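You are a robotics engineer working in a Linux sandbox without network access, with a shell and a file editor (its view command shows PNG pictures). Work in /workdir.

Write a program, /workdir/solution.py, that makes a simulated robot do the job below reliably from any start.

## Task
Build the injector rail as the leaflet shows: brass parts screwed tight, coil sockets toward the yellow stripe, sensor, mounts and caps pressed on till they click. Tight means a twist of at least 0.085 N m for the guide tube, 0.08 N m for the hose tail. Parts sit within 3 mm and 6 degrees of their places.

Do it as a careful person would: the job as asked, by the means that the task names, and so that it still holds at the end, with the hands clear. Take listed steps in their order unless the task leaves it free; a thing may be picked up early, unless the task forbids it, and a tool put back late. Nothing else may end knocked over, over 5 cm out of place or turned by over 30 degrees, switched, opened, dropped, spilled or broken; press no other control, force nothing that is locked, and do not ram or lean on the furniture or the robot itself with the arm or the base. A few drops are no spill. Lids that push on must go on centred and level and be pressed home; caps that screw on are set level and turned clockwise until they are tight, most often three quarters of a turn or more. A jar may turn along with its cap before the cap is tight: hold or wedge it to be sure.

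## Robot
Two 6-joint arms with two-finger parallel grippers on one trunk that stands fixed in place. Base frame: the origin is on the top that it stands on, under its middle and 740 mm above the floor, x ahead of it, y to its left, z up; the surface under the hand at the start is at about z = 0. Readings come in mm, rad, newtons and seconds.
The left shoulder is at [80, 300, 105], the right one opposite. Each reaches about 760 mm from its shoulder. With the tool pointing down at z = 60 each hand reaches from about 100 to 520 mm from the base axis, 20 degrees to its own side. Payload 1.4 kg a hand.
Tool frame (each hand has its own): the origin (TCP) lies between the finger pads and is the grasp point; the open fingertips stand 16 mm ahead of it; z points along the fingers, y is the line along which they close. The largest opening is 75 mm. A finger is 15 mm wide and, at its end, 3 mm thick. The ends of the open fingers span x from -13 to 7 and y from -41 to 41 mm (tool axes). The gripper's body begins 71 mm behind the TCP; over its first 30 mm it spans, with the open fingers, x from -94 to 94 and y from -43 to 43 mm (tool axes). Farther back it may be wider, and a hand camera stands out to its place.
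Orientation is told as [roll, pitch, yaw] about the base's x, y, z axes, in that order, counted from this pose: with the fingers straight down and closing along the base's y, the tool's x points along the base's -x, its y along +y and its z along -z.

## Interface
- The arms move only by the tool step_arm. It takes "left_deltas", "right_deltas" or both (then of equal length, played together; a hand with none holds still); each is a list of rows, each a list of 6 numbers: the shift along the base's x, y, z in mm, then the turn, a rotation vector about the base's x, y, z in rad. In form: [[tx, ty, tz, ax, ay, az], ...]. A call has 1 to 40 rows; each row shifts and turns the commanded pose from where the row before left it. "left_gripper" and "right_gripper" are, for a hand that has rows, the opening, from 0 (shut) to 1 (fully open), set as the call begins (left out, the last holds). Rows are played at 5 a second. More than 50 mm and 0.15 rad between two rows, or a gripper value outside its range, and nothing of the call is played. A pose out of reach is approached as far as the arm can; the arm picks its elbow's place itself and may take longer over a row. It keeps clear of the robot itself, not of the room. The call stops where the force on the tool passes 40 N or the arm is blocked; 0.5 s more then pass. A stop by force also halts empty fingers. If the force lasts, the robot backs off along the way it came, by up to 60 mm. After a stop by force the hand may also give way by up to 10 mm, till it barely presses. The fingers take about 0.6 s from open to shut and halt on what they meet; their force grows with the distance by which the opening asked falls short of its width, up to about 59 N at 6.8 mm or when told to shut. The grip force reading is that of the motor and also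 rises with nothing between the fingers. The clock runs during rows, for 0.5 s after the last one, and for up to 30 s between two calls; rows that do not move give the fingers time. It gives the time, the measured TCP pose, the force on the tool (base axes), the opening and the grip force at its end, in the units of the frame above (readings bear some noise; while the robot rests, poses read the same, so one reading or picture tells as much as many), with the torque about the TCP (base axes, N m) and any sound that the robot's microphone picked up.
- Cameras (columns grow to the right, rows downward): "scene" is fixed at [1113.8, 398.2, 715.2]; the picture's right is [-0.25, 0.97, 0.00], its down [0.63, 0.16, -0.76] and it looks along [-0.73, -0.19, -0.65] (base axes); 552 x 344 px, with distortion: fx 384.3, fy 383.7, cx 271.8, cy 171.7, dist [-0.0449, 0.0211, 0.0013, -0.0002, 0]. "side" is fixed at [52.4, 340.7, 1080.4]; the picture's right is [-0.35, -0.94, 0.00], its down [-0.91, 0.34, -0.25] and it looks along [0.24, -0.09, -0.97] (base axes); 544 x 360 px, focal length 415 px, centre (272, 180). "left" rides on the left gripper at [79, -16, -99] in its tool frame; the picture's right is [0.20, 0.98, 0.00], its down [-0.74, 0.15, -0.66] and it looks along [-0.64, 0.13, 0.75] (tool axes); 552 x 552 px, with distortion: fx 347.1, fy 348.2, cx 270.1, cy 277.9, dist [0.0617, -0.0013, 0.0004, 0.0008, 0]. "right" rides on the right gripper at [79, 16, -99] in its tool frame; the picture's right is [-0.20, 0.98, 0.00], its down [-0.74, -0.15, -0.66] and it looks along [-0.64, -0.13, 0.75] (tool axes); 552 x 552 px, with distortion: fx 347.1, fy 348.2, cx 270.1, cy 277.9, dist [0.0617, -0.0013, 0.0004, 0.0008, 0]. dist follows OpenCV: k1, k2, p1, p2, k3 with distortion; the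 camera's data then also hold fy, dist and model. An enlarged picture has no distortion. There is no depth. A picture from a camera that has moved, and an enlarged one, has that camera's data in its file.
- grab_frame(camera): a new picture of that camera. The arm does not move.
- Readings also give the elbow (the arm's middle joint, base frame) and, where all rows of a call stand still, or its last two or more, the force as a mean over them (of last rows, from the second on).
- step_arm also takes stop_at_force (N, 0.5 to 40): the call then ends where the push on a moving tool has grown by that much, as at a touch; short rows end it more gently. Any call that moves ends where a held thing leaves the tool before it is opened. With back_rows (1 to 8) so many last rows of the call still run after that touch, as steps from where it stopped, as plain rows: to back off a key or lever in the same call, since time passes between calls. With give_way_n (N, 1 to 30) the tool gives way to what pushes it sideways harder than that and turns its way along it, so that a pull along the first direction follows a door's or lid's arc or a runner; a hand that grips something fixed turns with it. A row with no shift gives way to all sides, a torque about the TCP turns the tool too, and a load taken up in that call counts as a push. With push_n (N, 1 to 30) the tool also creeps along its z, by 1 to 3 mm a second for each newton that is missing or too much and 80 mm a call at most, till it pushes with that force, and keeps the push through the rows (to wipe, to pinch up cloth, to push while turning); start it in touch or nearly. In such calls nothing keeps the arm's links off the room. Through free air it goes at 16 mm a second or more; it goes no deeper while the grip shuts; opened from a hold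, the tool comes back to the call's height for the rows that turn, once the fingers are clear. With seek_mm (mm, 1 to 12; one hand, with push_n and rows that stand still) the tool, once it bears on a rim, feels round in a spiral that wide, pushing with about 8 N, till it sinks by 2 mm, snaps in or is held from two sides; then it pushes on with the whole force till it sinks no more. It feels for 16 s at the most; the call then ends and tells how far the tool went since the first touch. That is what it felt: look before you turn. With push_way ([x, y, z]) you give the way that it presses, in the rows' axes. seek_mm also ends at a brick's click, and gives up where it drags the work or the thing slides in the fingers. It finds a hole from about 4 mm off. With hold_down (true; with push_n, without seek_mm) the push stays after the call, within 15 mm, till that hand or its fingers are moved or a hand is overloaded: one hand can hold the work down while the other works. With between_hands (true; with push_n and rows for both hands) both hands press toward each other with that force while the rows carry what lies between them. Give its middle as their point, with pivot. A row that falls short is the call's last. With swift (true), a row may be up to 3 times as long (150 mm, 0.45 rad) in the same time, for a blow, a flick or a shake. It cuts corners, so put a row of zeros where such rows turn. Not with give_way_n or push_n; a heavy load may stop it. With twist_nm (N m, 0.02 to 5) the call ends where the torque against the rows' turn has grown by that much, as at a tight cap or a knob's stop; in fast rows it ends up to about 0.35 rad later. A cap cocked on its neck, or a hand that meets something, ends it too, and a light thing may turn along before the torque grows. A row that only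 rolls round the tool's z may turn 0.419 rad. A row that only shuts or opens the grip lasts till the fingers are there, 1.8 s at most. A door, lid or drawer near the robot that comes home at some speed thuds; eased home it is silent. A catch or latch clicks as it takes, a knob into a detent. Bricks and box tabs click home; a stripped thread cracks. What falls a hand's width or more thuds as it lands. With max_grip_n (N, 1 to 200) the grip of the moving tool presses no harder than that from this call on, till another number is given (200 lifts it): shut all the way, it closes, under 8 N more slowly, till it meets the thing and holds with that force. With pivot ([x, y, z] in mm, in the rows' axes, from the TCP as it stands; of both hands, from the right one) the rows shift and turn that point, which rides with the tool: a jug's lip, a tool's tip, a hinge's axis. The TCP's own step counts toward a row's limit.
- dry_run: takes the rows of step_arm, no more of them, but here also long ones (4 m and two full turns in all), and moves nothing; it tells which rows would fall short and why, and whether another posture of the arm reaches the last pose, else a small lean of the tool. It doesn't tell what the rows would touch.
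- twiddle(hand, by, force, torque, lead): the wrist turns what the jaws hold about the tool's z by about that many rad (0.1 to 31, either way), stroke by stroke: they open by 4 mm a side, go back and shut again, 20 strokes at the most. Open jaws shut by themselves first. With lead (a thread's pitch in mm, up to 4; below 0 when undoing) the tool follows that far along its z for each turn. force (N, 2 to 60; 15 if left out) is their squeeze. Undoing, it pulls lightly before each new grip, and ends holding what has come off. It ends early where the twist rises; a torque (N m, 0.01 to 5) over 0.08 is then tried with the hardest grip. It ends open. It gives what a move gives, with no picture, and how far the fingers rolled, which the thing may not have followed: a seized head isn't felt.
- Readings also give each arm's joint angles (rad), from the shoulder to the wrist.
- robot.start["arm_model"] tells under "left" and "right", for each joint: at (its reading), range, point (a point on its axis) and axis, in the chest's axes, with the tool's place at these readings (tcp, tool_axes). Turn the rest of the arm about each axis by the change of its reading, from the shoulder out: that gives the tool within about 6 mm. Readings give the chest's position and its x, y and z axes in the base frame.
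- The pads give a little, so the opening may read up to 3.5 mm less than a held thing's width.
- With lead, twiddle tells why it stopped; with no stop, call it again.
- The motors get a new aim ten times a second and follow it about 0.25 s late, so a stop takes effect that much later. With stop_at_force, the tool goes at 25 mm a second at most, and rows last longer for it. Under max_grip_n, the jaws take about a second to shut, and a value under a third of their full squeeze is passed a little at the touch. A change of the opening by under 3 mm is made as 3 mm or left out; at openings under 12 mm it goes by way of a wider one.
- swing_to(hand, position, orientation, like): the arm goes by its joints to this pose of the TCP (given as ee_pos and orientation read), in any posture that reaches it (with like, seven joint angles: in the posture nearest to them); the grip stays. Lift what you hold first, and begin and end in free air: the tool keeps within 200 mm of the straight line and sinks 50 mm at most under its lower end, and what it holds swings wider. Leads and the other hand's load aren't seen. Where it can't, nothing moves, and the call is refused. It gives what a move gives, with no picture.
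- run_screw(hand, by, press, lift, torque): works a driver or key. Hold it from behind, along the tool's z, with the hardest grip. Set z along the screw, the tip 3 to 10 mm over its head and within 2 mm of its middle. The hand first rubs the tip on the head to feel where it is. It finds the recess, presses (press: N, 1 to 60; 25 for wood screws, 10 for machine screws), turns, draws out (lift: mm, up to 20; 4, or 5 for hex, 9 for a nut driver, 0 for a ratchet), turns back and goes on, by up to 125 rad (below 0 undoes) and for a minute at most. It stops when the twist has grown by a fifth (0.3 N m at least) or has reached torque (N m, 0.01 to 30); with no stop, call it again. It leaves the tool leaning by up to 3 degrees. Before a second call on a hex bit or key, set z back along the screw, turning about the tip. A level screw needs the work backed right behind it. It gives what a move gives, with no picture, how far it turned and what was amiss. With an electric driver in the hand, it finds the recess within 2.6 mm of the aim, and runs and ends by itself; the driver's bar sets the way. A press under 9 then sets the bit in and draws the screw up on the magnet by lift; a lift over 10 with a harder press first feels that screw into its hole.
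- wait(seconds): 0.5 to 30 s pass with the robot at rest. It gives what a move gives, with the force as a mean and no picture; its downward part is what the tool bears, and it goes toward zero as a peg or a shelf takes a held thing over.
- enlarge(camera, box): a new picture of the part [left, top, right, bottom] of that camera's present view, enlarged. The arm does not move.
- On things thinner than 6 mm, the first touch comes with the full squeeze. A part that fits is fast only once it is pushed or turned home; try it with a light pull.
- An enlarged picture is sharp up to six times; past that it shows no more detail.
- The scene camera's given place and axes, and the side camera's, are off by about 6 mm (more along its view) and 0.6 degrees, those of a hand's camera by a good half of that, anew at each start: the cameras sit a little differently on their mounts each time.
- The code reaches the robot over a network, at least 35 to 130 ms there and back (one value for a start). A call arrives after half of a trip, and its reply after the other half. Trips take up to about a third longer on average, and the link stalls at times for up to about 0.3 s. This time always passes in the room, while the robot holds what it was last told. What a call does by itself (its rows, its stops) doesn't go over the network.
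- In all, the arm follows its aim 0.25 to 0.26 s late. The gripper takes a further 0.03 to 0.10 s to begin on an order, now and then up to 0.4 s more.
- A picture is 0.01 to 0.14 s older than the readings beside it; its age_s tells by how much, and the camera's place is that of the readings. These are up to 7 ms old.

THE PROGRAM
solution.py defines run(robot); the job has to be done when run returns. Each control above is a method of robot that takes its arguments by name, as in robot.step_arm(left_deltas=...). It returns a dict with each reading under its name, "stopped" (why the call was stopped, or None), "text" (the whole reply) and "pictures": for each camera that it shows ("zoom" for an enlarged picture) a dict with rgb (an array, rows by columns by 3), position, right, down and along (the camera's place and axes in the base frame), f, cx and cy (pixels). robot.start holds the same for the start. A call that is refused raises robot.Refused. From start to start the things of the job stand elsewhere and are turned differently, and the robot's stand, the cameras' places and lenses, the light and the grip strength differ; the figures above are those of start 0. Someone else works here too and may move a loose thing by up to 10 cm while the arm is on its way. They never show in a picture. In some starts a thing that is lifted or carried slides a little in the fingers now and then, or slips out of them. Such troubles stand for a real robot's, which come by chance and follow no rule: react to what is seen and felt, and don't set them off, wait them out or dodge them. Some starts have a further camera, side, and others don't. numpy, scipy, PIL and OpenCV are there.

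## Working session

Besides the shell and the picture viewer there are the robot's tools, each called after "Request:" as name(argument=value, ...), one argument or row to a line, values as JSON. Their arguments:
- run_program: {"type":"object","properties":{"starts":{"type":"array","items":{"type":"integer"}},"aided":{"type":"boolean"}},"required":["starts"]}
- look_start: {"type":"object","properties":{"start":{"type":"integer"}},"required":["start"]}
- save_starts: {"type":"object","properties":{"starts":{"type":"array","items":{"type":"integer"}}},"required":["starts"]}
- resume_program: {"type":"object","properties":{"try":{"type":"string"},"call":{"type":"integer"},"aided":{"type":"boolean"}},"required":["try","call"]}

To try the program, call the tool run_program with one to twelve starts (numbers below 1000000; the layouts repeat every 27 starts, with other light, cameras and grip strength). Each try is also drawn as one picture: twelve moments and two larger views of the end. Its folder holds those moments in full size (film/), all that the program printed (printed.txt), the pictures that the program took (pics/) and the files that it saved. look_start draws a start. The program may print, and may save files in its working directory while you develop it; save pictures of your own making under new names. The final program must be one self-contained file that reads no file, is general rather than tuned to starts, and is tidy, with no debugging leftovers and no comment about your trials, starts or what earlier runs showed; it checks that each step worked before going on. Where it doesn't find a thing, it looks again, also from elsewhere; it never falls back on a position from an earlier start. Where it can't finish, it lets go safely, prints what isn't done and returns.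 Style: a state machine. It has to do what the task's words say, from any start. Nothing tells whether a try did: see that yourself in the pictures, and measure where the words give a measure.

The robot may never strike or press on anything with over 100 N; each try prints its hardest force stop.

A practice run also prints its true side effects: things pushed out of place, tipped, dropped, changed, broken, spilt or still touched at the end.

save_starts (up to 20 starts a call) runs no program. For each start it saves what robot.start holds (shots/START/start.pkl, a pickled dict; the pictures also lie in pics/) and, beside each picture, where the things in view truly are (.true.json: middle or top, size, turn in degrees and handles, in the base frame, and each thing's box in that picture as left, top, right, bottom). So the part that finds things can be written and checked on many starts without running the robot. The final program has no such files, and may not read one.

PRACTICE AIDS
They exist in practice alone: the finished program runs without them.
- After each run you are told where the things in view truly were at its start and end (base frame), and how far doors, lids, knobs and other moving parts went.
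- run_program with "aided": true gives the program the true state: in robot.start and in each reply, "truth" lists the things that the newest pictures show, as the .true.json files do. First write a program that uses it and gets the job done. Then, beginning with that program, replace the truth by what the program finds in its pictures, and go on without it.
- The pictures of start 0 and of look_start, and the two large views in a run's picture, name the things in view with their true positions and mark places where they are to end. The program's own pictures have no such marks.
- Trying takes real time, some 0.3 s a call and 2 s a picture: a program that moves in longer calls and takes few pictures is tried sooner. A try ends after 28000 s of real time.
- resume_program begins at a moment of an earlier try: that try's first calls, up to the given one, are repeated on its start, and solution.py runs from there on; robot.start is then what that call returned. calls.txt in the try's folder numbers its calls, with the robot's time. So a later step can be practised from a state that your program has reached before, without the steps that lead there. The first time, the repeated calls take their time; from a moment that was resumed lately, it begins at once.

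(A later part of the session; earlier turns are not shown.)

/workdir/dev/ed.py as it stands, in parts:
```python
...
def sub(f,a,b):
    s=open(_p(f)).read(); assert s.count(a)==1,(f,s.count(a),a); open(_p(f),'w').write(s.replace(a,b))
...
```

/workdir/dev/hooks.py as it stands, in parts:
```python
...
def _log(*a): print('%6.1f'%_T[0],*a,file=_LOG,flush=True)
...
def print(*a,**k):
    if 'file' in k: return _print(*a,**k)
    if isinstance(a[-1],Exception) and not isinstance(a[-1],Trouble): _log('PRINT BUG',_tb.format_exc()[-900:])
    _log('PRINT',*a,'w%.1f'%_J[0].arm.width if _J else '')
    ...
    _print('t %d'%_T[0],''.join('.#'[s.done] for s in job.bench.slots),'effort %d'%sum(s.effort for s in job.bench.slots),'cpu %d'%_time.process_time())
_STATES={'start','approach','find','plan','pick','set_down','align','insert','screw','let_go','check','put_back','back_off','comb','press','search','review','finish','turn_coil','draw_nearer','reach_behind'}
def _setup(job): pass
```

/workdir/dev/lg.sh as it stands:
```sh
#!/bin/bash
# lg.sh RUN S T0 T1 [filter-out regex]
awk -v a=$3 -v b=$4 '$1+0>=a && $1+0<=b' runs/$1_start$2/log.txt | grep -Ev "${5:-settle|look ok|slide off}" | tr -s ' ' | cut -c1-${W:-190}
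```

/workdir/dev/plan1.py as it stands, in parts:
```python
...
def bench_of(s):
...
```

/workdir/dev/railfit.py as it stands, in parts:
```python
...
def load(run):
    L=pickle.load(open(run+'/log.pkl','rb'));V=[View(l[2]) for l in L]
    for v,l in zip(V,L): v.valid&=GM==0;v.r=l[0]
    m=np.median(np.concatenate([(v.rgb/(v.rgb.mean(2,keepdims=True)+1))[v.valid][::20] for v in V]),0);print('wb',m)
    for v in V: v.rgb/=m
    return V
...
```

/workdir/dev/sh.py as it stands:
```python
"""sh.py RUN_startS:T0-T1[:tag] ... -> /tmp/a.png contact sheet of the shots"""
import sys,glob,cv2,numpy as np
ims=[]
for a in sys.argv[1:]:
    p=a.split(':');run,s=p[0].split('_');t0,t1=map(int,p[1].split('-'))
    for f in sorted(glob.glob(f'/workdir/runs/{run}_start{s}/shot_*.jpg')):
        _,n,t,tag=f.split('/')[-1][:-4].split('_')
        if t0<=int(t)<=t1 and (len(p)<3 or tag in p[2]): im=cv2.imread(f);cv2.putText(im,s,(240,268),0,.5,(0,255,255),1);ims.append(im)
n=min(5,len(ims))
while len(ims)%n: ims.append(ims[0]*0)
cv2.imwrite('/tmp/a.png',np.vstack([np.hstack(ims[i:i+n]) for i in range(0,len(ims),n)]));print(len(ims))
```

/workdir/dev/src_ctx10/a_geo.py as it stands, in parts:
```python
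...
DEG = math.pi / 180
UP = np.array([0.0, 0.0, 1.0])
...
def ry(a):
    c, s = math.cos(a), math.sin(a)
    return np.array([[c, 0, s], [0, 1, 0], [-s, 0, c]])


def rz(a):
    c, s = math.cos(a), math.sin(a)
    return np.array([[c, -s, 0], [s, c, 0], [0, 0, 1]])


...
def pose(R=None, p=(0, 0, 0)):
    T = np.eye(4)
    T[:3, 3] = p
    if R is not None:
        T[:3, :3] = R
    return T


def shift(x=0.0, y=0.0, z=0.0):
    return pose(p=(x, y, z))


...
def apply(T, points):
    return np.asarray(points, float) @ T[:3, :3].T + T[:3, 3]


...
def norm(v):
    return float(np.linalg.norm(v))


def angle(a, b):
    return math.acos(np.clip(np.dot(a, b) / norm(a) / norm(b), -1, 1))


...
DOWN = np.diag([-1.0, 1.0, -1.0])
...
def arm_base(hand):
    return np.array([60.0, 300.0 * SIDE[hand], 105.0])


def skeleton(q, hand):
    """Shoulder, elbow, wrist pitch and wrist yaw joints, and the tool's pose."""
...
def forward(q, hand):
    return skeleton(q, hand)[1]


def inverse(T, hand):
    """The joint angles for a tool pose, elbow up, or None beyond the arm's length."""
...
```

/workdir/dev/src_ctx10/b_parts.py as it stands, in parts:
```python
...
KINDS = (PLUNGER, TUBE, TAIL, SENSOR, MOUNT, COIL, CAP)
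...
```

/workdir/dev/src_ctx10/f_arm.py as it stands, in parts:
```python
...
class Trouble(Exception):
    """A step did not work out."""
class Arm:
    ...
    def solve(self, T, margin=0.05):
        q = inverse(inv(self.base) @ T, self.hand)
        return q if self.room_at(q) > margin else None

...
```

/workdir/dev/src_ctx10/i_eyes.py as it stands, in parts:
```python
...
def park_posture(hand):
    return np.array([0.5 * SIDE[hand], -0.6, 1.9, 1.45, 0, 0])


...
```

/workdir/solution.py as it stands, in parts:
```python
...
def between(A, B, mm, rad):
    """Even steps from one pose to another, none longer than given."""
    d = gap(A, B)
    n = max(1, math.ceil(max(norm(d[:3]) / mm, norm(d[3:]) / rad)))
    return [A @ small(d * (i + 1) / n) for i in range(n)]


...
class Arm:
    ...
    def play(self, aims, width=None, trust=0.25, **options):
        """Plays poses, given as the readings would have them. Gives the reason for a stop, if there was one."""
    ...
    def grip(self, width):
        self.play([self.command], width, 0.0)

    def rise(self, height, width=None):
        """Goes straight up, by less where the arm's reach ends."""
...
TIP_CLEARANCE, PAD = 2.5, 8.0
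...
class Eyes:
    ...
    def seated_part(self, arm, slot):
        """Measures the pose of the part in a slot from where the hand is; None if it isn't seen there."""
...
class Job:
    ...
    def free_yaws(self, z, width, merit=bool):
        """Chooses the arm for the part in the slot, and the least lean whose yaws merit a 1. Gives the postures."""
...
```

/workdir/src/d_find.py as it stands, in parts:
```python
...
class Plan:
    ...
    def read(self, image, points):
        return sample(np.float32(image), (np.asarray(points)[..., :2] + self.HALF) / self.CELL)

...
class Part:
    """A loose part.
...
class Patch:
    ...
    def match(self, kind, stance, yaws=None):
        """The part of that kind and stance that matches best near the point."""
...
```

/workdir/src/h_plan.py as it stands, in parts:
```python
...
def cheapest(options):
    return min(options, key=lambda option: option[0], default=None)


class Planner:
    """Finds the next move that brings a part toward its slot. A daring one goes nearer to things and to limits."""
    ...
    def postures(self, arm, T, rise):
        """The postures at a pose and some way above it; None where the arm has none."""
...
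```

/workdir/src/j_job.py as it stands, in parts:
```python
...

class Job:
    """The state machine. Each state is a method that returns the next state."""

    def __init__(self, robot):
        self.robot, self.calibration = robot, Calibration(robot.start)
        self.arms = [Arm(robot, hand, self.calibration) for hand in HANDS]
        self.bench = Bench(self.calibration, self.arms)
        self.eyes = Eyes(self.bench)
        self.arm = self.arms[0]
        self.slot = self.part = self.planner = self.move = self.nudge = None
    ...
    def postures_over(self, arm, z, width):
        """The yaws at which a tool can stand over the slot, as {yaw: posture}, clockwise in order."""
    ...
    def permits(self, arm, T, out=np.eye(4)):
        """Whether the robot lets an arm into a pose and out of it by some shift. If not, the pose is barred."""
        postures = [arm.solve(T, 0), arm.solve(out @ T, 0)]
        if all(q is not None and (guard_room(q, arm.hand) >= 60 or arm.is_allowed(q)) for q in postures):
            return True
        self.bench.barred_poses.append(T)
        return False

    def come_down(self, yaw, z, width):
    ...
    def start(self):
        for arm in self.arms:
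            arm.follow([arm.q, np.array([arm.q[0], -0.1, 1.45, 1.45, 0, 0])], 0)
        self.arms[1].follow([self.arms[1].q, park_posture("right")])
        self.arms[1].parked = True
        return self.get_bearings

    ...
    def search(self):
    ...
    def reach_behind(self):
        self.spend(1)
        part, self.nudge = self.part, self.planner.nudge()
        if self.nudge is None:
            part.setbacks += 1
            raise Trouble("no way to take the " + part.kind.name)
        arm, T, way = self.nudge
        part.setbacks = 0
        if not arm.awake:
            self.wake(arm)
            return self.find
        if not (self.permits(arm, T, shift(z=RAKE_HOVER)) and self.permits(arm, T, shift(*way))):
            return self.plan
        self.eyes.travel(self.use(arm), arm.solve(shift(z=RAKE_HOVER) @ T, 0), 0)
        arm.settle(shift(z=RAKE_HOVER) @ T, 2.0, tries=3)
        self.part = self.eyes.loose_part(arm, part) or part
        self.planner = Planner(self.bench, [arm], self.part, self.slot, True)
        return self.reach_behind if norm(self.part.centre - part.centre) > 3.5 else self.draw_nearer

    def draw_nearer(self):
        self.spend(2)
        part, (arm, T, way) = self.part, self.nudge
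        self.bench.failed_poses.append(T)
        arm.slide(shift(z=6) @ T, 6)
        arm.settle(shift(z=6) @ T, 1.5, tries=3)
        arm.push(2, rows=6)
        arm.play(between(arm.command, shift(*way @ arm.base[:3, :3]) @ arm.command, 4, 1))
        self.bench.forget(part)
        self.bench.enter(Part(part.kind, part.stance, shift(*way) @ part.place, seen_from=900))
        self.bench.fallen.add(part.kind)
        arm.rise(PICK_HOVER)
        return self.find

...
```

```bash
cd /workdir && W=150 dev/lg.sh 031 3 60 330 "settle|look|slide off|parts|FIND|PLAN|plan" | head -70
```

```text
 74.5 loose plunger upright [ 31.1 -341.3 12.9] sup 0.79 upright d[-0.1 -3.4 -0.7] z-0.7 dyaw -8
 74.5 REACH_BEHIND #42 
 74.5 nudge right tip[ 0. 0. 25.9] ax[ 5.1 -7.2 -4.7] way[-20. 34.6 0. ]
 136.5 loose plunger upright [ 31. -344.8 12.3] sup 0.90 upright d[7.8 3.9 0.7] z0.0 dyaw 0
 136.5 REACH_BEHIND #76 
 136.5 nudge right tip[ 0. 0. 25.9] ax[ 5.5 -7.8 -3. ] way[ 6.9 39.4 0. ]
 144.5 loose plunger upright [ 38.8 -340.9 13. ] sup 0.29 None
 144.5 DRAW_NEARER #80 
 150.8 #85 step_arm {'push_n': 2} F [5.3 1.4 1. ] M [-1. 12. 1.] w 0.0 tcp [770.2 -42.5 20.1] | 
 164.2 loose plunger upright [ 45.7 -301.5 13. ] sup 0.66 lying d[ -0.2 -16.5 -3.3] z3.7 dyaw 70
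 164.2 REACH_BEHIND #92 
 164.2 nudge left tip[ 0. 0. 12.] ax[-2.7 -8.6 -4.4] way[30.6 25.7 0. ]
 184.4 loose plunger lying [ 45.6 -318. 9.7] sup 0.55 lying d[-7.2 -9.9 -1.7] z2.0 dyaw 3
 184.4 REACH_BEHIND #97 
 184.4 nudge None
 184.4 PRINT T no way to take the plunger w0.0
 184.4 PUT_BACK #97 
 184.4 BACK_OFF #97 
 204.2 loose plunger lying [-333.5 -422. 6. ] sup 0.18 None
 210.5 loose plunger lying [-312.5 -423.7 6. ] sup 0.22 None
 215.0 loose plunger lying [ 38.4 -327.9 8. ] sup 0.78 lying d[ 4.6 -0.6 -1. ] z1.0 dyaw -3
 215.0 REACH_BEHIND #109 
 215.0 nudge None
 215.0 PRINT T no way to take the plunger w0.0
 215.0 PUT_BACK #109 
 215.0 BACK_OFF #109 
 222.7 loose plunger lying [ 43. -328.5 7. ] sup 0.78 lying d[-3.7 -1.1 -1.4] z-0.4 dyaw -0
 222.7 REACH_BEHIND #112 
 222.7 nudge None
 222.7 PRINT T no way to take the plunger w0.0
 222.7 PUT_BACK #112 
 222.7 BACK_OFF #112 
 222.7 SEARCH #112 
 260.2 loose plunger lying [ 37.3 -323.6 6. ] sup 0.75 lying d[16.2 4.7 3.2] z3.2 dyaw 3
 260.2 REACH_BEHIND #128 
 260.2 nudge left tip[ 0. 0. 12.] ax[-1.8 -8.8 -4.4] way[76.6 64.3 0. ]
 285.1 loose plunger lying [ 53.5 -318.9 9.2] sup 0.57 lying d[-13.7 -11. -0.5] z2.7 dyaw 4
 285.1 REACH_BEHIND #135 
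 285.1 nudge None
 285.1 PRINT T no way to take the plunger w0.0
 285.1 PUT_BACK #135 
 285.1 BACK_OFF #135 
 293.2 loose plunger lying [ 39.8 -329.9 8.7] sup 0.63 lying d[ 1. 2.2 -0.1] z2.6 dyaw -5
 293.2 REACH_BEHIND #138 
 293.2 nudge None
 293.2 PRINT T no way to take the plunger w0.0
 293.2 PUT_BACK #138 
 293.2 BACK_OFF #138 
 299.1 loose plunger lying [ 40.7 -327.7 8.6] sup 0.60 lying d[ 0.9 1.4 -0.4] z2.3 dyaw 1
 299.1 REACH_BEHIND #141 
 299.1 nudge None
 299.1 PRINT T no way to take the plunger w0.0
 299.1 PUT_BACK #141 
 299.1 BACK_OFF #141 
 299.1 SEARCH #141 
 299.1 COMB #141 
 305.8 SEARCH #143 
```

```bash
cd /workdir && grep -A16 "def press" dev/src_C/j_job.py; grep "#236" runs/031_start3/log.txt | cut -c1-420; cat > dev/clicks.py <<'E'
import glob,re,sys
for f in sorted(sum([glob.glob(f'runs/{r}_*/log.txt') for r in sys.argv[1:]],[])):
    slot=None;out={};state=None
    for l in open(f):
        m=re.match(r'\s*[\d.]+ ([A-Z_]+) #\d+ ?(.*)',l)
        if m:
            state=m[1]
            if m[2].strip(): slot=m[2].strip()
            if state=='PRESS': out[slot]=out.get(slot,'')+'|'
        m=re.search(r"step_arm (\{.*?\}) F \[(.*?)\].*\|(.*)",l)
        if m and ('click' in m[3] or 'snap' in m[3]):
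            out[slot]=out.get(slot,'')+('' if state=='PRESS' else state[:3].lower())+'%d'%float(m[2].split()[2])
    print(f[5:-8],' '.join(k[0]+v for k,v in out.items() if k))
E
python dev/clicks.py 021 022 023 029 031
```

```text
    def press(self):
        arm, slot = self.arm, self.slot
        self.spend(5)
        z = slot.seen[2, 3] + slot.kind.length + 16 + 4
        postures = self.free_yaws(z, 0)
        self.come_down(min(postures, key=lambda yaw: abs(postures[yaw][5]) + abs(postures[yaw][5] - arm.q[5])), z, 0)
        arm.snapped = False
        for force in (5, 11, 17, 23, 29):
            if arm.push(force, rows=4) or arm.snapped:
                break
        slot.fast = arm.snapped or force == 29
        arm.rise(35)
        return self.check

    def turn_coil(self):
        slot = self.slot
        self.spend(3)
 477.2   #236 step_arm {'push_n': 6, 'seek_mm': 4} F [ 0.6  0.  -0.9] M [ 0. -2. -1.] w 16.5 tcp [538.9 -49.4  68.7] | the right tool went since the first touch: [-0.6, -0.2, -7.2] stopped in row 3 (right hand): it sank and bears again, or is held from two sides; the commanded pose is now the measured one
021_start15 m|13 m|19 s|14 c|14 c|19 c|14 c|19
021_start16 m|13 m|21 s|18 c|14 c|13 c|15 c|13
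021_start17 m|14 m|11 s|14 c|20 c|20 c|21 c|
021_start18 m|15 m|20 s|20 c|20 c|20 c|16 c|20
021_start19 m|20 m|19 s|9 c|21 c|20 c|19
021_start20 m|22 m|18 s|13 c|15 c|14 c|20
021_start21 m|16 m|16 s|17 c|13 c|14 c|15
021_start22 m|15 m|18 s|16 c|20 c|20 c|13 c|13
021_start23 m|19 m|13 s|14 c|14 c|12 c|19 c|20
021_start24 m|15 m|13 s|12 cins0 c|20 c|19 c|20
021_start25 m|15 m|16 s|12 c|19 c|19 c|19 c|19
021_start26 m|19 m|15 s| c|17 c|16 c|15 c|15
022_start0 
022_start1 
022_start15 
022_start16 
022_start18 
022_start19 
022_start22 
022_start23 
022_start24 
022_start26 
022_start6 
022_start8 
029_start81 m|16 mins0 s|12 c|15 c|16 c|20 c|21
029_start82 m|15 m|19 s|13 c|18 c|13 c|14 c|13
029_start83 m|15 m|14 s|15 c|21 c|21 c|14
029_start84 mins-1 m|18 cins0 c|17 c|14
029_start85 m|15 m|13 s|22 c|15 c|9 c|18
029_start86 m|21 m|13 s|14 c|15 c|20 c|13 c|13
029_start87 m|19 m|19 s|19 c|19 c|19 c|13 c|13
029_start88 m|20 m|15 s| c|23 c|20 c|13 c|14
029_start89 m|13 m|15 s|19 c|21 c|14 c|26 c|15
029_start90 m|17 m|19 s|13 c|15 c|15 c|14 c|19
029_start91 m|18 mins6 s|14 c|20 c|15 c|17 c|16
029_start92 m|19 m|10 s|19 c|21 c|15 c|15 c|15
031_start3 s||||||||
031_start30 s|||18
031_start7 s|14
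031_start84 s|||||||
```

```bash
cd /workdir && W=130 dev/lg.sh 031 84 445 545 "look ok|slide off|settle|held" | head -44; echo; W=130 dev/lg.sh 031 30 455 545 "look ok|slide off|settle|held" | head -40
```

```text
 449.5 foot [ 0.2 0.1 13.8] ax [-0.2 0. ]
 449.5 INSERT #221 
 451.5 #222 step_arm {'push_n': 3} F [ 1.2 -0.4 0.5] M [-14. 3. -1.] w 16.5 tcp [541.8 -49.8 66.2] | 
 451.5 foot [ 0.8 -0.2 -2.3] ax [-0.6 0.2]
 451.5 LET_GO #222 
 456.0 CHECK #226 sensor -104
 456.0 seated sensor p[-0.2 0. -0.4] ax[-0.6 -1. 57.3] yaw -2.8 sup 0.85 len 44
 456.0 PRESS #227 
 462.4 look WEAK sup 0.42 len 74 sur 1.2
 467.2 #234 step_arm {'push_n': 5} F [3. 1.3 3.9] M [1. 7. 1.] w 0.0 tcp [524.2 -41.3 87.4] | 
 468.6 #235 step_arm {'push_n': 11} F [0.3 0.6 7.1] M [3. 5. 0.] w 0.0 tcp [525.5 -40.4 86.8] | 
 470.1 #236 step_arm {'push_n': 17} F [-2.6 -2. 9.5] M [ 7. -9. -3.] w 0.0 tcp [525.3 -40.4 85.7] | 
 471.5 #237 step_arm {'push_n': 23} F [-1.8 -0.4 16.4] M [5. 3. 0.] w 0.0 tcp [525. -39.7 84.6] | 
 472.9 #238 step_arm {'push_n': 28} F [-7.5 -3.7 20.2] M [ 9. -9. -4.] w 0.0 tcp [532.1 -39. 79. ] | 
 474.3 #239 step_arm {'push_n': 30} F [-10.7 -4.7 24.7] M [ 9. -6. -7.] w 0.0 tcp [532.3 -39.4 78.2] | 
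 479.6 CHECK #242 sensor -104
 479.6 look REJ sup 0.33 len 61 sur 1.3
 479.6 seated sensor p[ 1.3 -0.1 -0.7] ax[-0.1 3. 57.2] yaw 4.1 sup 0.82 len 71
 479.6 PRESS #243 
 487.9 #251 step_arm {'push_n': 5} F [4.2 2.1 2.6] M [-3. 7. -4.] w 0.0 tcp [528.5 -43.7 82.9] | 
 489.3 #252 step_arm {'push_n': 11} F [0.3 0.4 4. ] M [ 3. -17. -9.] w 0.0 tcp [531.8 -42.4 81.8] | 
 490.7 #253 step_arm {'push_n': 17} F [-0.2 0.4 9.2] M [-6. -1. -2.] w 0.0 tcp [531.8 -41.2 80.7] | 
 492.1 #254 step_arm {'push_n': 23} F [-5.6 -1.5 15.6] M [-6. -5. -7.] w 0.0 tcp [531.9 -41.2 79.7] | 
 493.5 #255 step_arm {'push_n': 28} F [-9.7 -4.8 19.9] M [ -7. -12. -4.] w 0.0 tcp [531.9 -41. 78.7] | 
 494.9 #256 step_arm {'push_n': 30} F [-13.1 -7.9 24.9] M [ -1. -12. -4.] w 0.0 tcp [531.3 -40.2 75.2] | 
 500.2 CHECK #259 sensor -104
 500.2 look WEAK sup 0.44 len 80 sur 1.2
 500.2 seated sensor p[-0.2 -0.3 -0. ] ax[-1. 1.6 57.3] yaw -5.2 sup 0.90 len 71
 500.2 PRESS #260 
 518.2 #269 step_arm {'push_n': 5} F [-4.3 2.3 1.4] M [9. 6. 5.] w 0.0 tcp [527.1 -30.2 95.3] | 
 519.6 #270 step_arm {'push_n': 11} F [-0.2 0.1 5.5] M [-2. -6. 6.] w 0.0 tcp [528.4 -31.4 94.5] | 
 521.0 #271 step_arm {'push_n': 17} F [ 0. -1.2 11.2] M [10. 4. 4.] w 0.0 tcp [528.2 -31.5 93.5] | 
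 522.4 #272 step_arm {'push_n': 23} F [-3.4 2.1 15.9] M [13. 0. 5.] w 0.0 tcp [527.8 -31.9 92.3] | 
 523.8 #273 step_arm {'push_n': 28} F [-6.8 5.1 18.6] M [7. 4. 2.] w 0.0 tcp [527.9 -31.8 91.1] | 
 525.2 #274 step_arm {'push_n': 30} F [-11. 8.3 23.6] M [18. 9. 1.] w 0.0 tcp [527.7 -31.9 89.9] | 
 530.5 CHECK #277 sensor -104
 530.5 seated sensor p[ 0.1 -0.5 -0.4] ax[ 0.6 2.2 57.3] yaw 5.0 sup 0.82 len 67
 530.5 PRESS #278 
 536.7 #284 step_arm {'push_n': 5} F [ 1.2 -1.2 3.1] M [8. 0. 0.] w 0.0 tcp [526.4 -31.6 95.3] | 
 538.1 #285 step_arm {'push_n': 11} F [ 3.2 -2.4 6.8] M [8. 8. 4.] w 0.0 tcp [527.5 -32.7 94.4] | 
 539.5 #286 step_arm {'push_n': 17} F [-0.1 -1.2 12. ] M [14. 11. -1.] w 0.0 tcp [527.4 -33. 93. ] | 
 541.0 #287 step_arm {'push_n': 23} F [-2.5 1.5 14.7] M [18. -2. 8.] w 0.0 tcp [527.2 -32.8 92. ] | 
 542.4 #288 step_arm {'push_n': 28} F [-6.7 5.7 19.5] M [13. 1. 3.] w 0.0 tcp [526.9 -33.1 90.8] | 
 543.8 #289 step_arm {'push_n': 30} F [-12.8 8.5 21.8] M [18. 11. 0.] w 0.0 tcp [527.2 -32.8 89.7] | 

 456.7 #243 step_arm {'push_n': 3} F [-3.8 -0.1 1.4] M [-9. 2. -2.] w 16.4 tcp [541.2 -48.4 68.6] | 
 458.7 #244 step_arm {'push_n': 3} F [ 5.9 -1.3 2.3] M [-9. 13. 0.] w 16.4 tcp [541.4 -49.1 68.2] | 
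 464.5 #246 step_arm {'push_n': 3} F [-1. -1.1 3. ] M [-21. 9. 6.] w 16.4 tcp [541.7 -49.5 60.7] | 
 464.5 foot [ 1.1 -0.2 0. ] ax [-5.3 0.4]
 464.5 LET_GO #246 
 469.1 CHECK #250 sensor -104
 469.1 seated sensor p[ 0.5 -0.2 0.2] ax[-0.9 -0.8 57.3] yaw -1.4 sup 0.82 len 55
 469.1 PRESS #251 
 474.9 look REJ sup 0.60 len 56 sur 1.4
 480.1 #258 step_arm {'push_n': 5} F [1.9 0.8 1.2] M [ 1. 2. -2.] w 0.0 tcp [526.2 -41.1 83.9] | 
 481.5 #259 step_arm {'push_n': 11} F [5.2 2.2 8.5] M [3. 7. 5.] w 0.0 tcp [530.6 -39.1 81.2] | 
 482.9 #260 step_arm {'push_n': 17} F [-9.7 -5.2 6.3] M [ 4. -13. 6.] w 0.0 tcp [530.7 -38.2 80. ] | 
 484.3 #261 step_arm {'push_n': 23} F [-4.3 -3. 15. ] M [ 10. -21. 0.] w 0.0 tcp [530.9 -38.7 79.6] | 
 485.7 #262 step_arm {'push_n': 28} F [-10.9 -6.2 20.6] M [ 9. -28. -5.] w 0.0 tcp [530.9 -39.1 78.5] | 
 487.1 #263 step_arm {'push_n': 30} F [-14.4 -7.7 23.7] M [ 9. -32. -5.] w 0.0 tcp [530.5 -38.5 74.8] | 
 492.3 CHECK #266 sensor -104
 492.3 seated sensor p[-0. -0.5 0.5] ax[-0.1 0.4 57.3] yaw -0.5 sup 0.87 len 71
 492.3 PRESS #267 
 494.7 look REJ sup 0.62 len 56 sur 1.1
 500.9 #276 step_arm {'push_n': 5} F [2.4 1. 3.9] M [-6. -3. -5.] w 0.0 tcp [527.4 -40.9 86.5] | 
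 502.2 #277 step_arm {'push_n': 11} F [-6.5 -3.9 3.3] M [ 3. -6. -1.] w 0.0 tcp [530.7 -39.8 81.2] | 
 503.6 #278 step_arm {'push_n': 17} F [ 0.2 -0.8 11.6] M [ 6. -6. 0.] w 0.0 tcp [530.7 -39.1 80.4] | 
 505.1 #279 step_arm {'push_n': 23} F [-4.5 -3.5 15.3] M [ 14. -10. 4.] w 0.0 tcp [530.8 -38.7 79.5] | 
 506.4 #280 step_arm {'push_n': 28} F [-10.2 -5.7 21.1] M [ 15. -11. -1.] w 0.0 tcp [531.1 -39.1 78.7] | 
 507.9 #281 step_arm {'push_n': 30} F [-13.3 -6.8 24. ] M [ 4. -22. -2.] w 0.0 tcp [530.8 -38.9 75.1] | 
 513.0 CHECK #284 sensor -104
 513.0 seated sensor p[-0.3 -0.4 0.3] ax[-0.7 0.9 57.3] yaw -1.6 sup 0.85 len 71
 513.0 PRESS #285 
 528.6 #294 step_arm {'push_n': 5} F [ 3.6 -2.7 5.1] M [2. 3. 0.] w 0.0 tcp [521.8 -29.2 99.1] | 
 530.0 #295 step_arm {'push_n': 11} F [ 4.8 -3.5 7.9] M [12. 9. -5.] w 0.0 tcp [522. -29.7 98.7] | 
 531.4 #296 step_arm {'push_n': 17} F [-7.9 6.2 8.1] M [5. 6. 4.] w 0.0 tcp [522.6 -29.7 97.2] | 
 533.0 #297 step_arm {'push_n': 23} F [-8.8 7.8 14.4] M [ 6. 2. -1.] w 0.0 tcp [522.2 -29.9 96.2] | 
 534.4 #298 step_arm {'push_n': 28} F [-6.2 5.3 18.9] M [10. -1. 9.] w 0.0 tcp [526.2 -33.8 90.5] | heard: snap
 539.5 CHECK #301 sensor -104
 539.5 look REJ sup 0.48 len 56 sur 1.1
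 539.5 seated sensor p[ 0.6 0.2 -1. ] ax[-0.1 1.2 57.3] yaw 7.4 sup 0.90 len 69
```

```bash
cd /workdir && python dev/sh.py 031_3:480-560:seated 031_84:445-630:seated 031_30:455-545:seated 031_7:200-300:seated
```

```text
20
```

View /tmp/a.png

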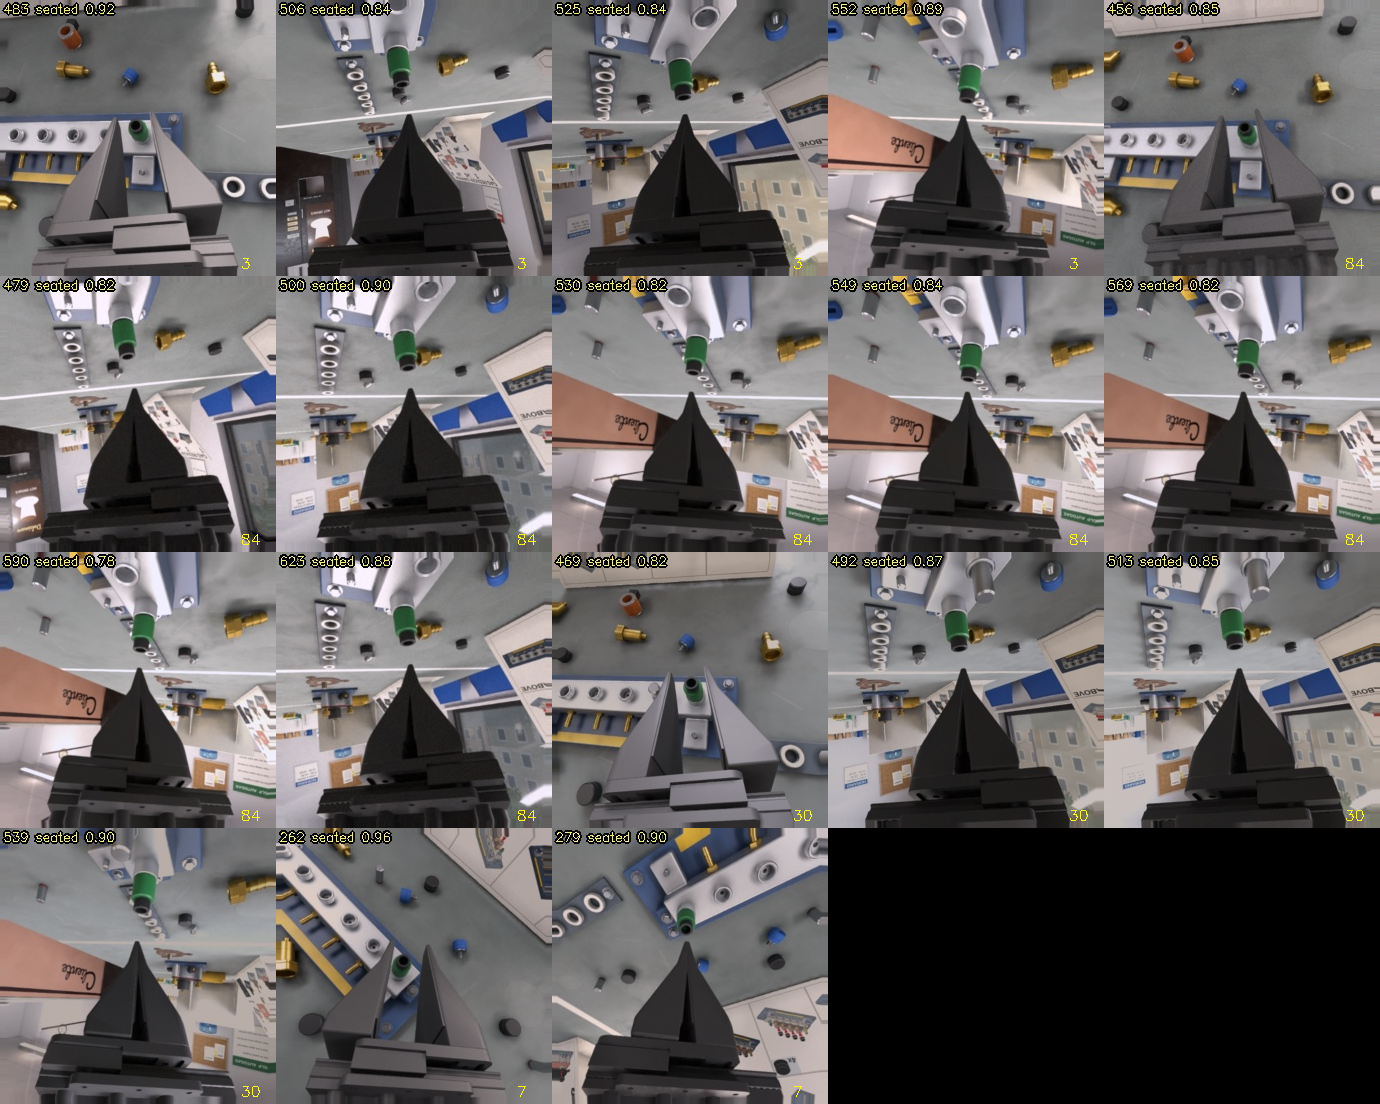

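```bash
cd /workdir && cat > dev/stiff.py <<'E'
exec(open('/workdir/dev/L.py').read())
import re
from scipy.optimize import least_squares
D=[]
for f in sorted(sum([glob.glob(f'runs/{r}_*/log.txt') for r in('021','029','031')],[])):
    state=None;cur=None
    for l in open(f):
        m=re.match(r'\s*([\d.]+) ([A-Z_]+) #\d+ ?(.*)',l)
        if m:
            state=m[2]
            if state=='PRESS': cur=[]
            elif cur:
                g=glob.glob(f[:-7]+'d_%04d_seated.pkl'%float(m[1]))
                if g and len(cur)>=3:
                    v=pickle.load(open(g[0],'rb'))['views'][0];T=forward(v[2],v[1]);T[:3,3]=cur[-1][1];q=inverse(T,v[1])
                    if q is not None and norm(forward(v[2],v[1])[:3,3]-T[:3,3])<50: D.append((f[5:17],v[1],q,np.array([c[0] for c in cur]),np.array([c[1] for c in cur])))
                cur=None
        m=re.search(r"step_arm \{'push_n.*F \[(.*?)\].*tcp \[(.*?)\]",l)
        if m and state=='PRESS': cur.append([np.array(x.split(),float) for x in m.groups()])
def jac(q,h): 
    tip=lambda q:apply(forward(q,h),(0,0,16));return np.column_stack([(tip(q+d)-tip(q))/1e-4 for d in np.eye(6)*1e-4])
R=[]
for n,h,q,F,P in D:
    if F[-1,2]>12: R.append((n,jac(q,h),F[-1]/F[-1,2],rz(q[0]),norm((P[-1]-arm_base(h))[:2]),angle(forward(q,h)[:3,2],-UP)/DEG,F[-1,2]))
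def pred(x,J):
    c=np.exp([x[0],0,x[1],x[2],x[2],x[2]]);F=np.linalg.solve(J*c@J.T,UP);return F/F[2]
s=least_squares(lambda x:np.concatenate([(pred(x,r[1])-r[2])[:2] for r in R]),[0,0,1],loss='soft_l1',f_scale=.2)
print(len(R),np.exp(s.x),'rms',s.fun.std(),'raw',np.array([r[2][:2] for r in R]).std())
A=np.array([(r[4],r[5],(r[2]@r[3])[0],(pred(s.x,r[1])@r[3])[0],(r[2]@r[3])[1],(pred(s.x,r[1])@r[3])[1],r[6],((r[1]*np.exp([s.x[0],0,s.x[1]]+[s.x[2]]*3)@r[1].T@UP)@r[3])[0]/((r[1]*np.exp([s.x[0],0,s.x[1]]+[s.x[2]]*3)@r[1].T@UP)[2])) for r in R])
for lo in range(120,600,40):
    a=A[(A[:,0]>=lo)&(A[:,0]<lo+40)]
    if len(a): print(lo,len(a),a.mean(0)[1:],a[:,2].std().round(2))
E
python dev/stiff.py
```

```text
167 [ 6.84  0.12 12.81] rms 0.07064961338679582 raw 0.18266047109150388
200 8 [ 2.87  0.17  0.17  0.   -0.   16.76 -1.79] 0.06
240 36 [ 2.45  0.13  0.16 -0.    0.   17.34 -1.44] 0.09
280 60 [ 2.11  0.16  0.15  0.01  0.   17.18 -1.15] 0.09
320 41 [ 2.42  0.13  0.12  0.    0.   17.13 -0.84] 0.1
360 3 [ 4.53  0.11  0.07 -0.05  0.   15.23 -0.47] 0.12
400 1 [17.52  0.03 -0.15 -0.   -0.   14.6   0.65] 0.0
440 1 [20.05 -0.13 -0.2  -0.   -0.01 17.3   0.68] 0.0
520 8 [37.78 -0.64 -0.56  0.02  0.01 24.03  0.8 ] 0.1
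560 9 [42.24 -0.62 -0.67  0.02  0.02 22.4   0.71] 0.09
```

```bash
cd /workdir && cat > dev/lean1.py <<'E'
import sys;A=sys.argv[1:];sys.argv=sys.argv[:1];__name__='x'
exec(open('/workdir/dev/plan1.py').read())
def lever(q,h):
    j,T=skeleton(q,h);d=apply(T,(0,0,16))-j[2];return norm(d[:2])/-d[2]
for s in range(27):
    try: B,arms=bench_of(s)
    except Exception as e: print(s,'none');continue
    B.parts=[];job=Job.__new__(Job);job.bench=B;job.offset=np.eye(4);reach=shift(z=-16)
    for slot in B.slots:
        slot.filled=True;job.slot=slot
        if slot.fastening=='press':
            z=slot.pose[2,3]+slot.kind.length+22;row={}
            for lean in(0,10,20,28,36,-5,-10,-15,-20):
                job.slant=reach@pose(ry(-lean*DEG)@DOWN)@reach
                L=[lever(q,a.hand) for a in arms for q in job.postures_over(a,z,0).values()]
                if L: row[lean]=round(float(min(L)),2)
                if lean==0 and L: break
            if 0 not in row: print(s,slot.kind.name,slot.pose[1,3],[round(norm((slot.pose[:3,3]-a.shoulder)[:2])) for a in arms],row)
E
python dev/lean1.py
```

```text
3 mount -104.0 [595, 519] {20: 0.17, 28: 0.22, 36: 0.31, -15: 0.39, -20: 0.46}
3 sensor -104.0 [574, 542] {28: 0.31, 36: 0.38}
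3 cap -63.0 [539, 510] {28: 0.26, 36: 0.33}
3 cap -21.0 [503, 478] {20: 0.14, 28: 0.21, 36: 0.31, -15: 0.38, -20: 0.45}
3 cap 21.0 [468, 448] {20: 0.1, 28: 0.19, 36: 0.29, -10: 0.3, -15: 0.37, -20: 0.44}
3 cap 63.0 [435, 420] {10: 0.0, 20: 0.09, 28: 0.18, 36: 0.28, -5: 0.23, -10: 0.3, -15: 0.37, -20: 0.44}
```

```bash
cd /workdir && python - <<'E'
exec(open('dev/ed.py').read())
sub('j_job.py','''        if self.nudge is None:
            part.setbacks += 1
            raise Trouble("no way to take the " + part.kind.name)
''','''        if self.nudge is None:
            return self.make_way
''')
sub('j_job.py','''self.permits(arm, T, shift(*way))):
            return self.plan
''','''self.permits(arm, T, shift(*way))):
            return self.reach_behind
''')
sub('j_job.py','''    def draw_nearer(self):
''','''    def make_way(self):
        part = self.part
        part.setbacks += 1
        others = [(norm(other.centre - part.centre), other) for other in self.bench.parts if not other.setbacks]
        if not others or cheapest(others)[0] > 200:
            raise Trouble("no way to take the " + part.kind.name)
        self.part = cheapest(others)[1]
        self.planner = Planner(self.bench, self.planner.arms, self.part, self.slot, True)
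        return self.reach_behind

    def draw_nearer(self):
''')
sub('j_job.py','''        self.come_down(min(postures, key=lambda yaw: abs(postures[yaw][5]) + abs(postures[yaw][5] - arm.q[5])), z, 0)
''','''        costs = [(side_load(q, arm.hand) * 60 + abs(q[5]) + abs(q[5] - arm.q[5]), yaw) for yaw, q in postures.items()]
        self.come_down(cheapest(costs)[1], z, 0)
''')
sub('j_job.py','''class Job:
''','''def side_load(q, hand):
    """The share of a push that goes sideways, beyond a harmless fifth: the soft wrist lets it act only through itself."""
    joints, T = skeleton(q, hand)
    line = apply(T, (0, 0, 16)) - joints[2]
    return max(0.0, norm(line[:2] / line[2]) - 0.2)


class Job:
''')
sub('./dev/hooks.py',"'reach_behind'}","'reach_behind','make_way'}")
E
cat > dev/resume.py <<'E'

# ---- resume from a dump
def _restore(job,f):
    d=_pk.load(open(f,'rb'));B=job.bench;c=job.calibration;c.stated=d['stated'];c.x,c.P=d['x'],d['P'];B.leaflet=d['leaflet']
    for s,(f_,seen) in zip(B.slots,d['slots']): s.filled,s.seen,s.done,s.fast=f_,seen,f_,f_
    B.parts=[Part(KINDS[p[0]],*p[1:]) for p in d['parts']]
    import glob
    for a in job.arms:
        for g in sorted(glob.glob(_os.path.dirname(f)+'/d_*update*.pkl')):
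            v=_pk.load(open(g,'rb'))['views'][0]
            if v[1]==a.hand and g<f: a.table=v[4];a.awake=a.calibrated=True;job.robot.start.setdefault('pictures',{})[a.hand]={**v[0],'rgb':np.zeros((552,552,3))};break
        a.parked=norm(a.q-park_posture(a.hand))<.2
        if not a.parked: job.arm=a
E
sed -n 1,45p src/d_calib.py
```

```text
# --------------------------------------------------------------- calibration

CAMERA_NOISE = spread(0.7, 0.3)


def stated_mount(reading, hand):
    picture = reading["pictures"][hand]
    u, _, v = np.linalg.svd(np.array([picture["right"], picture["down"], picture["along"]], float).T)
    return inv(read_pose(reading, hand)) @ pose(u @ v, picture["position"])


def gravity_load(q, hand):
    """How the arm's weight bears on each joint, as lever arms in units of 100 mm."""
    joints, T = skeleton(q, hand)
    weight, out = apply(T, (-44, 0, -100)), np.array([math.cos(q[0]), math.sin(q[0]), 0])
    yaw_axis = rz(q[0]) @ ry(q[1] + q[2] + q[3])[:, 0]
    levers = [(weight - joint) @ out for joint in joints[:3]]
    return np.array([0, *levers, np.cross(weight - joints[3], UP) @ yaw_axis, 0]) / 100


class Calibration:
    """A Kalman filter for each arm's errors and for the rail's place. It gives poses in the rail's frame."""

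    # Joint offsets, camera mount, sag of the joints under the arm's weight, shift and lean of the arm's base.
    PER_ARM = np.concatenate([np.array([1.5, 1.5, 1.5, 2.5, 2.5, 3.0]) * DEG, [2.5] * 3, [0.4 * DEG] * 3,
                              np.array([0.15, 0.15, 0.4, 0.4]) * DEG, [4.0, 4.0, 3.0], [0.5 * DEG] * 2])

    def __init__(self, start):
        self.stated = {hand: stated_mount(start, hand) for hand in HANDS}
        self.sigma = np.concatenate([self.PER_ARM, self.PER_ARM, [20, 20, 6 * DEG]])
        self.reset((0, 0, 0))

    def reset(self, rail):
        self.x, self.P = np.concatenate([np.zeros(len(self.sigma) - 3), rail]), np.diag(self.sigma ** 2)

    def span(self, hand):
        first = HANDS.index(hand) * len(self.PER_ARM)
        return slice(first, first + len(self.PER_ARM))

    def joint_error(self, hand, q, x=None):
        own = (self.x if x is None else x)[self.span(hand)]
        return own[:6] + np.concatenate([[0], own[12:16], [0]]) * gravity_load(q, hand)

    def stand(self, x=None):
        """The robot's base frame."""
```

```bash
cd /workdir && cat >> dev/resume.py <<'E'
stated_mount=lambda *a:np.eye(4)
def _setup(job):
    import glob
    t=job.robot.start['t'];_T[0]=t;cfg=eval(open('/workdir/dev/resume.txt').read())
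    run,_,si,state=min(cfg,key=lambda c:abs(c[1]-t))
    f=[g for g in sorted(glob.glob('/workdir/runs/%s/d_*.pkl'%run)) if int(g.split('/')[-1][2:6])<=t+.5][-1];_restore(job,f)
    job.slot=job.bench.slots[si];job.slot.done=job.slot.fast=False;job.bench.fallen.add(job.slot.kind)
    for s in job.bench.slots:
        if s is not job.slot and not s.done: s.effort=99
    job.reviews=1;job.start=lambda:getattr(job,state);job.finish=lambda:None
E
echo "[('031_start3',483.8,10,'check'),('031_start84',456,10,'check'),('031_start30',469.1,10,'check'),('031_start3',164.2,0,'find')]" > dev/resume.txt
cat src/*.py dev/hooks.py dev/resume.py > solution.py; grep -n "^24[012] " runs/031_start3/calls.txt;  grep -n "^22[567] " runs/031_start84/calls.txt
```

```text
240:240 482.8 s step_arm
241:241 483.8 s step_arm
242:242 483.9 s grab_frame
225:225 454.9 s step_arm
226:226 456.0 s step_arm
227:227 456.1 s grab_frame
```

Request:
resume_program(
  try="031_start3",
  call=241,
)

```text
start 3: the program ran to its end; ended at 716 s after 183 calls; force stops 0; side effects: none; picture: runs/032_start3/film.png
truly, at the start (base frame, mm): plunger middle [557.0, -221.0, 13.0], turned -95.0 degrees; injector coil middle [174.0, 228.0, 14.0], turned 94.0 degrees; plunger middle [304.0, -142.0, 13.0], turned 97.0 degrees; injector coil middle [420.0, 165.0, 14.0], turned 163.0 degrees; plunger middle [490.0, -128.0, 13.0], turned 68.0 degrees; injector coil middle [230.0, 99.0, 14.0], turned 178.0 degrees; plunger middle [769.0, -39.0, 13.0], turned -108.0 degrees; injector coil middle [191.0, 16.0, 14.0], turned 142.0 degrees; guide tube middle [427.0, 95.0, 10.0], turned -14.0 degrees; coil cap middle [301.0, 75.0, 8.0], turned -39.0 degrees; guide tube middle [257.0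, 185.0, 10.0], turned 58.0 degrees; coil cap middle [714.0, -43.0, 8.0], turned 1.0 degrees; guide tube middle [323.0, -93.0, 10.0], turned -32.0 degrees; coil cap middle [396.0, -129.0, 8.0], turned -171.0 degrees; guide tube middle [169.0, -67.0, 10.0], turned 81.0 degrees; coil cap middle [687.0, 147.0, 8.0], turned 66.0 degrees
truly, at the end (base frame, mm): plunger middle [557.0, -221.0, 13.0], turned -95.0 degrees; injector coil middle [174.0, 228.0, 14.0], turned 94.0 degrees; plunger middle [304.0, -142.0, 13.0], turned 97.0 degrees; injector coil middle [420.0, 165.0, 14.0], turned 163.0 degrees; plunger middle [490.0, -128.0, 13.0], turned 68.0 degrees; injector coil middle [230.0, 99.0, 14.0], turned 178.0 degrees; plunger middle [755.0, -29.0, 6.0], turned -125.0 degrees; injector coil middle [191.0, 16.0, 14.0], turned 142.0 degrees; guide tube middle [427.0, 95.0, 10.0], turned -14.0 degrees; coil cap middle [301.0, 75.0, 8.0], turned -39.0 degrees; guide tube middle [257.0, 185.0, 10.0], turned 58.0 degrees; coil cap middle [706.0, -41.0, 8.0], turned 1.0 degrees; guide tube middle [323.0, -93.0, 10.0], turned -32.0 degrees; coil cap middle [396.0, -129.0, 8.0], turned -171.0 degrees; guide tube middle [169.0, -67.0, 10.0], turned 81.0 degrees; coil cap middle [687.0, 147.0, 8.0], turned 66.0 degrees
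t 715 .................... effort 1944 cpu 8
```

```bash
cd /workdir && W=130 dev/lg.sh 032 3 480 560 "look ok|slide off|settle|held|CHECK" | head -34
```

```text
 483.8 seated sensor p[-0.1 -0.2 0.6] ax[-0.5 -1.3 57.3] yaw -1.4 sup 0.93 len 52
 483.8 PRESS #1 
 495.1 #9 step_arm {'push_n': 5} F [7. 4.8 3.6] M [1. 8. 3.] w 0.0 tcp [522.8 -35.1 86.9] | 
 496.6 #10 step_arm {'push_n': 11} F [0.8 0.2 3.3] M [-3. 3. 3.] w 0.0 tcp [524.1 -34.6 86. ] | 
 498.0 #11 step_arm {'push_n': 17} F [-3.8 -1. 0.7] M [-3. -5. 5.] w 0.0 tcp [528.8 -28.1 59.2] | 
 499.4 #12 step_arm {'push_n': 23} F [0.5 1.5 7.2] M [10. -7. 0.] w 0.0 tcp [531.1 -26.2 47.2] | 
 500.8 #13 step_arm {'push_n': 28} F [-6.9 -0.6 12.8] M [ 0. -5. -12.] w 0.0 tcp [530.5 -25.9 45.9] | 
 502.2 #14 step_arm {'push_n': 30} F [-7.4 -1.4 19.2] M [ 16. -14. -15.] w 0.0 tcp [530.2 -25.3 44.8] | 
 507.5 seated sensor p[ 0.3 -0.4 -0.1] ax[ 1.5 0. 57.3] yaw 2.0 sup 0.88 len 45
 507.5 PRESS #18 
 517.1 #28 step_arm {'push_n': 5} F [3.3 1.9 3.6] M [ 3. 0. -1.] w 0.0 tcp [524.5 -36.8 88.4] | 
 518.6 #29 step_arm {'push_n': 11} F [3.2 2.6 7.7] M [ 1. 5. -2.] w 0.0 tcp [525.1 -36.8 87.2] | 
 520.0 #30 step_arm {'push_n': 17} F [2.4 2.3 2.7] M [-11. -3. -4.] w 0.0 tcp [529.7 -28.8 61.6] | 
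 521.4 #31 step_arm {'push_n': 23} F [0.8 3.4 7.2] M [-6. -4. -5.] w 0.0 tcp [531.5 -26.6 47.5] | 
 522.8 #32 step_arm {'push_n': 28} F [-1.3 2.8 13.4] M [ 13. -13. -10.] w 0.0 tcp [531.2 -26.4 46.1] | 
 524.2 #33 step_arm {'push_n': 30} F [-7. 0.1 19. ] M [ 14. -14. -10.] w 0.0 tcp [530.5 -25.7 45.2] | 
 529.1 seated sensor p[0.5 0.5 0.4] ax[ 2.7 0.3 57.2] yaw -3.5 sup 0.80 len 42
 529.1 PRESS #37 
 543.8 #44 step_arm {'push_n': 5} F [ 9.6 -5.9 4.3] M [ 2. 8. -5.] w 0.0 tcp [525.1 -36.8 95.1] | 
 545.2 #45 step_arm {'push_n': 11} F [ 7.6 -6.4 8.1] M [ 7. 8. -2.] w 0.0 tcp [525.4 -37.3 94.1] | 
 546.6 #46 step_arm {'push_n': 17} F [-2.6 1. 9.7] M [3. 5. 1.] w 0.0 tcp [526.3 -36.9 92.3] | 
 548.0 #47 step_arm {'push_n': 23} F [-4.1 1.8 14.9] M [7. 3. 5.] w 0.0 tcp [526.7 -36.5 91. ] | 
 549.4 #48 step_arm {'push_n': 28} F [-6.3 2.6 20.6] M [20. 14. 4.] w 0.0 tcp [526.4 -36.9 89.3] | 
 550.9 #49 step_arm {'push_n': 30} F [-13.6 6.8 21.8] M [13. 4. 14.] w 0.0 tcp [526.3 -37.2 88.3] | 
 556.1 seated sensor p[ 0.3 -0.3 -0.2] ax[-0.3 2.3 57.3] yaw 0.7 sup 0.78 len 68
 556.1 PRESS #53 
```

```bash
cd /workdir && cat > dev/exp_press.py <<'E'

def _press(self):
    slot=self.slot;kind=slot.kind
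    width,z=2*kind.radius+11,slot.pose[2,3]+kind.grips[-1]+PAD
    P=self.free_yaws(z,width);arm=self.arm
    yaw=min(P,key=lambda y:abs(P[y][5]));_log('load',side_load(P[yaw],arm.hand)+.2,P[yaw]*57.3,angle(self.slant[:3,2],-UP)/DEG)
    self.come_down(yaw,z,width);arm.grip(0)
    def show(t): r=arm.reading;_log(t,'F',np.array(r[arm.hand+'_contact_force'])@rz(arm.q[0]),'dq',(arm.read_q-q0)*57.3,'cmd',(inverse(arm.command,arm.hand)-q0)*57.3,'tcp',(np.array(r[arm.hand+'_ee_pos'])-p0)@rz(arm.q[0]),arm.snapped)
    q0=arm.read_q;p0=forward(q0,arm.hand)[:3,3];show('start')
    lev=np.array([(forward(q0+d,arm.hand)[2,3]-p0[2])/1e-4 for d in np.eye(6)*1e-4])/1000;_log('lev',lev*100)
    for F,Kw in[(5,80),(10,80),(10,40),(10,25),(10,18),(10,25),(14,25),(18,25),(22,25),(26,25),(10,25),(0,25)]:
        arm.play(between(arm.command,forward(q0-F*lev/[80,80,80,Kw,Kw,Kw],arm.hand),5,1)*1,trust=0);arm.play([arm.command]*2,trust=0);show('%d %d'%(F,Kw))
    arm.grip(width);arm.rise(40);self.eyes.seated_part(arm,slot)
Job.press=_press
E
cat src/*.py dev/hooks.py dev/resume.py dev/exp_press.py > solution.py
```

```text
(no output)
```

Request:
resume_program(
  try="031_start3",
  call=241,
)

```text
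start 3: the program ran to its end; ended at 530 s after 37 calls; force stops 0; side effects: none; picture: runs/033_start3/film.png
truly, at the start (base frame, mm): plunger middle [557.0, -221.0, 13.0], turned -95.0 degrees; injector coil middle [174.0, 228.0, 14.0], turned 94.0 degrees; plunger middle [304.0, -142.0, 13.0], turned 97.0 degrees; injector coil middle [420.0, 165.0, 14.0], turned 163.0 degrees; plunger middle [490.0, -128.0, 13.0], turned 68.0 degrees; injector coil middle [230.0, 99.0, 14.0], turned 178.0 degrees; plunger middle [769.0, -39.0, 13.0], turned -108.0 degrees; injector coil middle [191.0, 16.0, 14.0], turned 142.0 degrees; guide tube middle [427.0, 95.0, 10.0], turned -14.0 degrees; coil cap middle [301.0, 75.0, 8.0], turned -39.0 degrees; guide tube middle [257.0, 185.0, 10.0], turned 58.0 degrees; coil cap middle [714.0, -43.0, 8.0], turned 1.0 degrees; guide tube middle [323.0, -93.0, 10.0], turned -32.0 degrees; coil cap middle [396.0, -129.0, 8.0], turned -171.0 degrees; guide tube middle [169.0, -67.0, 10.0], turned 81.0 degrees; coil cap middle [687.0, 147.0, 8.0], turned 66.0 degrees
truly, at the end (base frame, mm): plunger middle [557.0, -221.0, 13.0], turned -95.0 degrees; injector coil middle [174.0, 228.0, 14.0], turned 94.0 degrees; plunger middle [304.0, -142.0, 13.0], turned 97.0 degrees; injector coil middle [420.0, 165.0, 14.0], turned 163.0 degrees; plunger middle [490.0, -128.0, 13.0], turned 68.0 degrees; injector coil middle [230.0, 99.0, 14.0], turned 178.0 degrees; plunger middle [755.0, -29.0, 6.0], turned -125.0 degrees; injector coil middle [191.0, 16.0, 14.0], turned 142.0 degrees; guide tube middle [427.0, 95.0, 10.0], turned -14.0 degrees; coil cap middle [301.0, 75.0, 8.0], turned -39.0 degrees; guide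 tube middle [257.0, 185.0, 10.0], turned 58.0 degrees; coil cap middle [706.0, -41.0, 8.0], turned 1.0 degrees; guide tube middle [323.0, -93.0, 10.0], turned -32.0 degrees; coil cap middle [396.0, -129.0, 8.0], turned -171.0 degrees; guide tube middle [169.0, -67.0, 10.0], turned 81.0 degrees; coil cap middle [687.0, 147.0, 8.0], turned 66.0 degrees
t 529 .................... effort 1882 cpu 3
```

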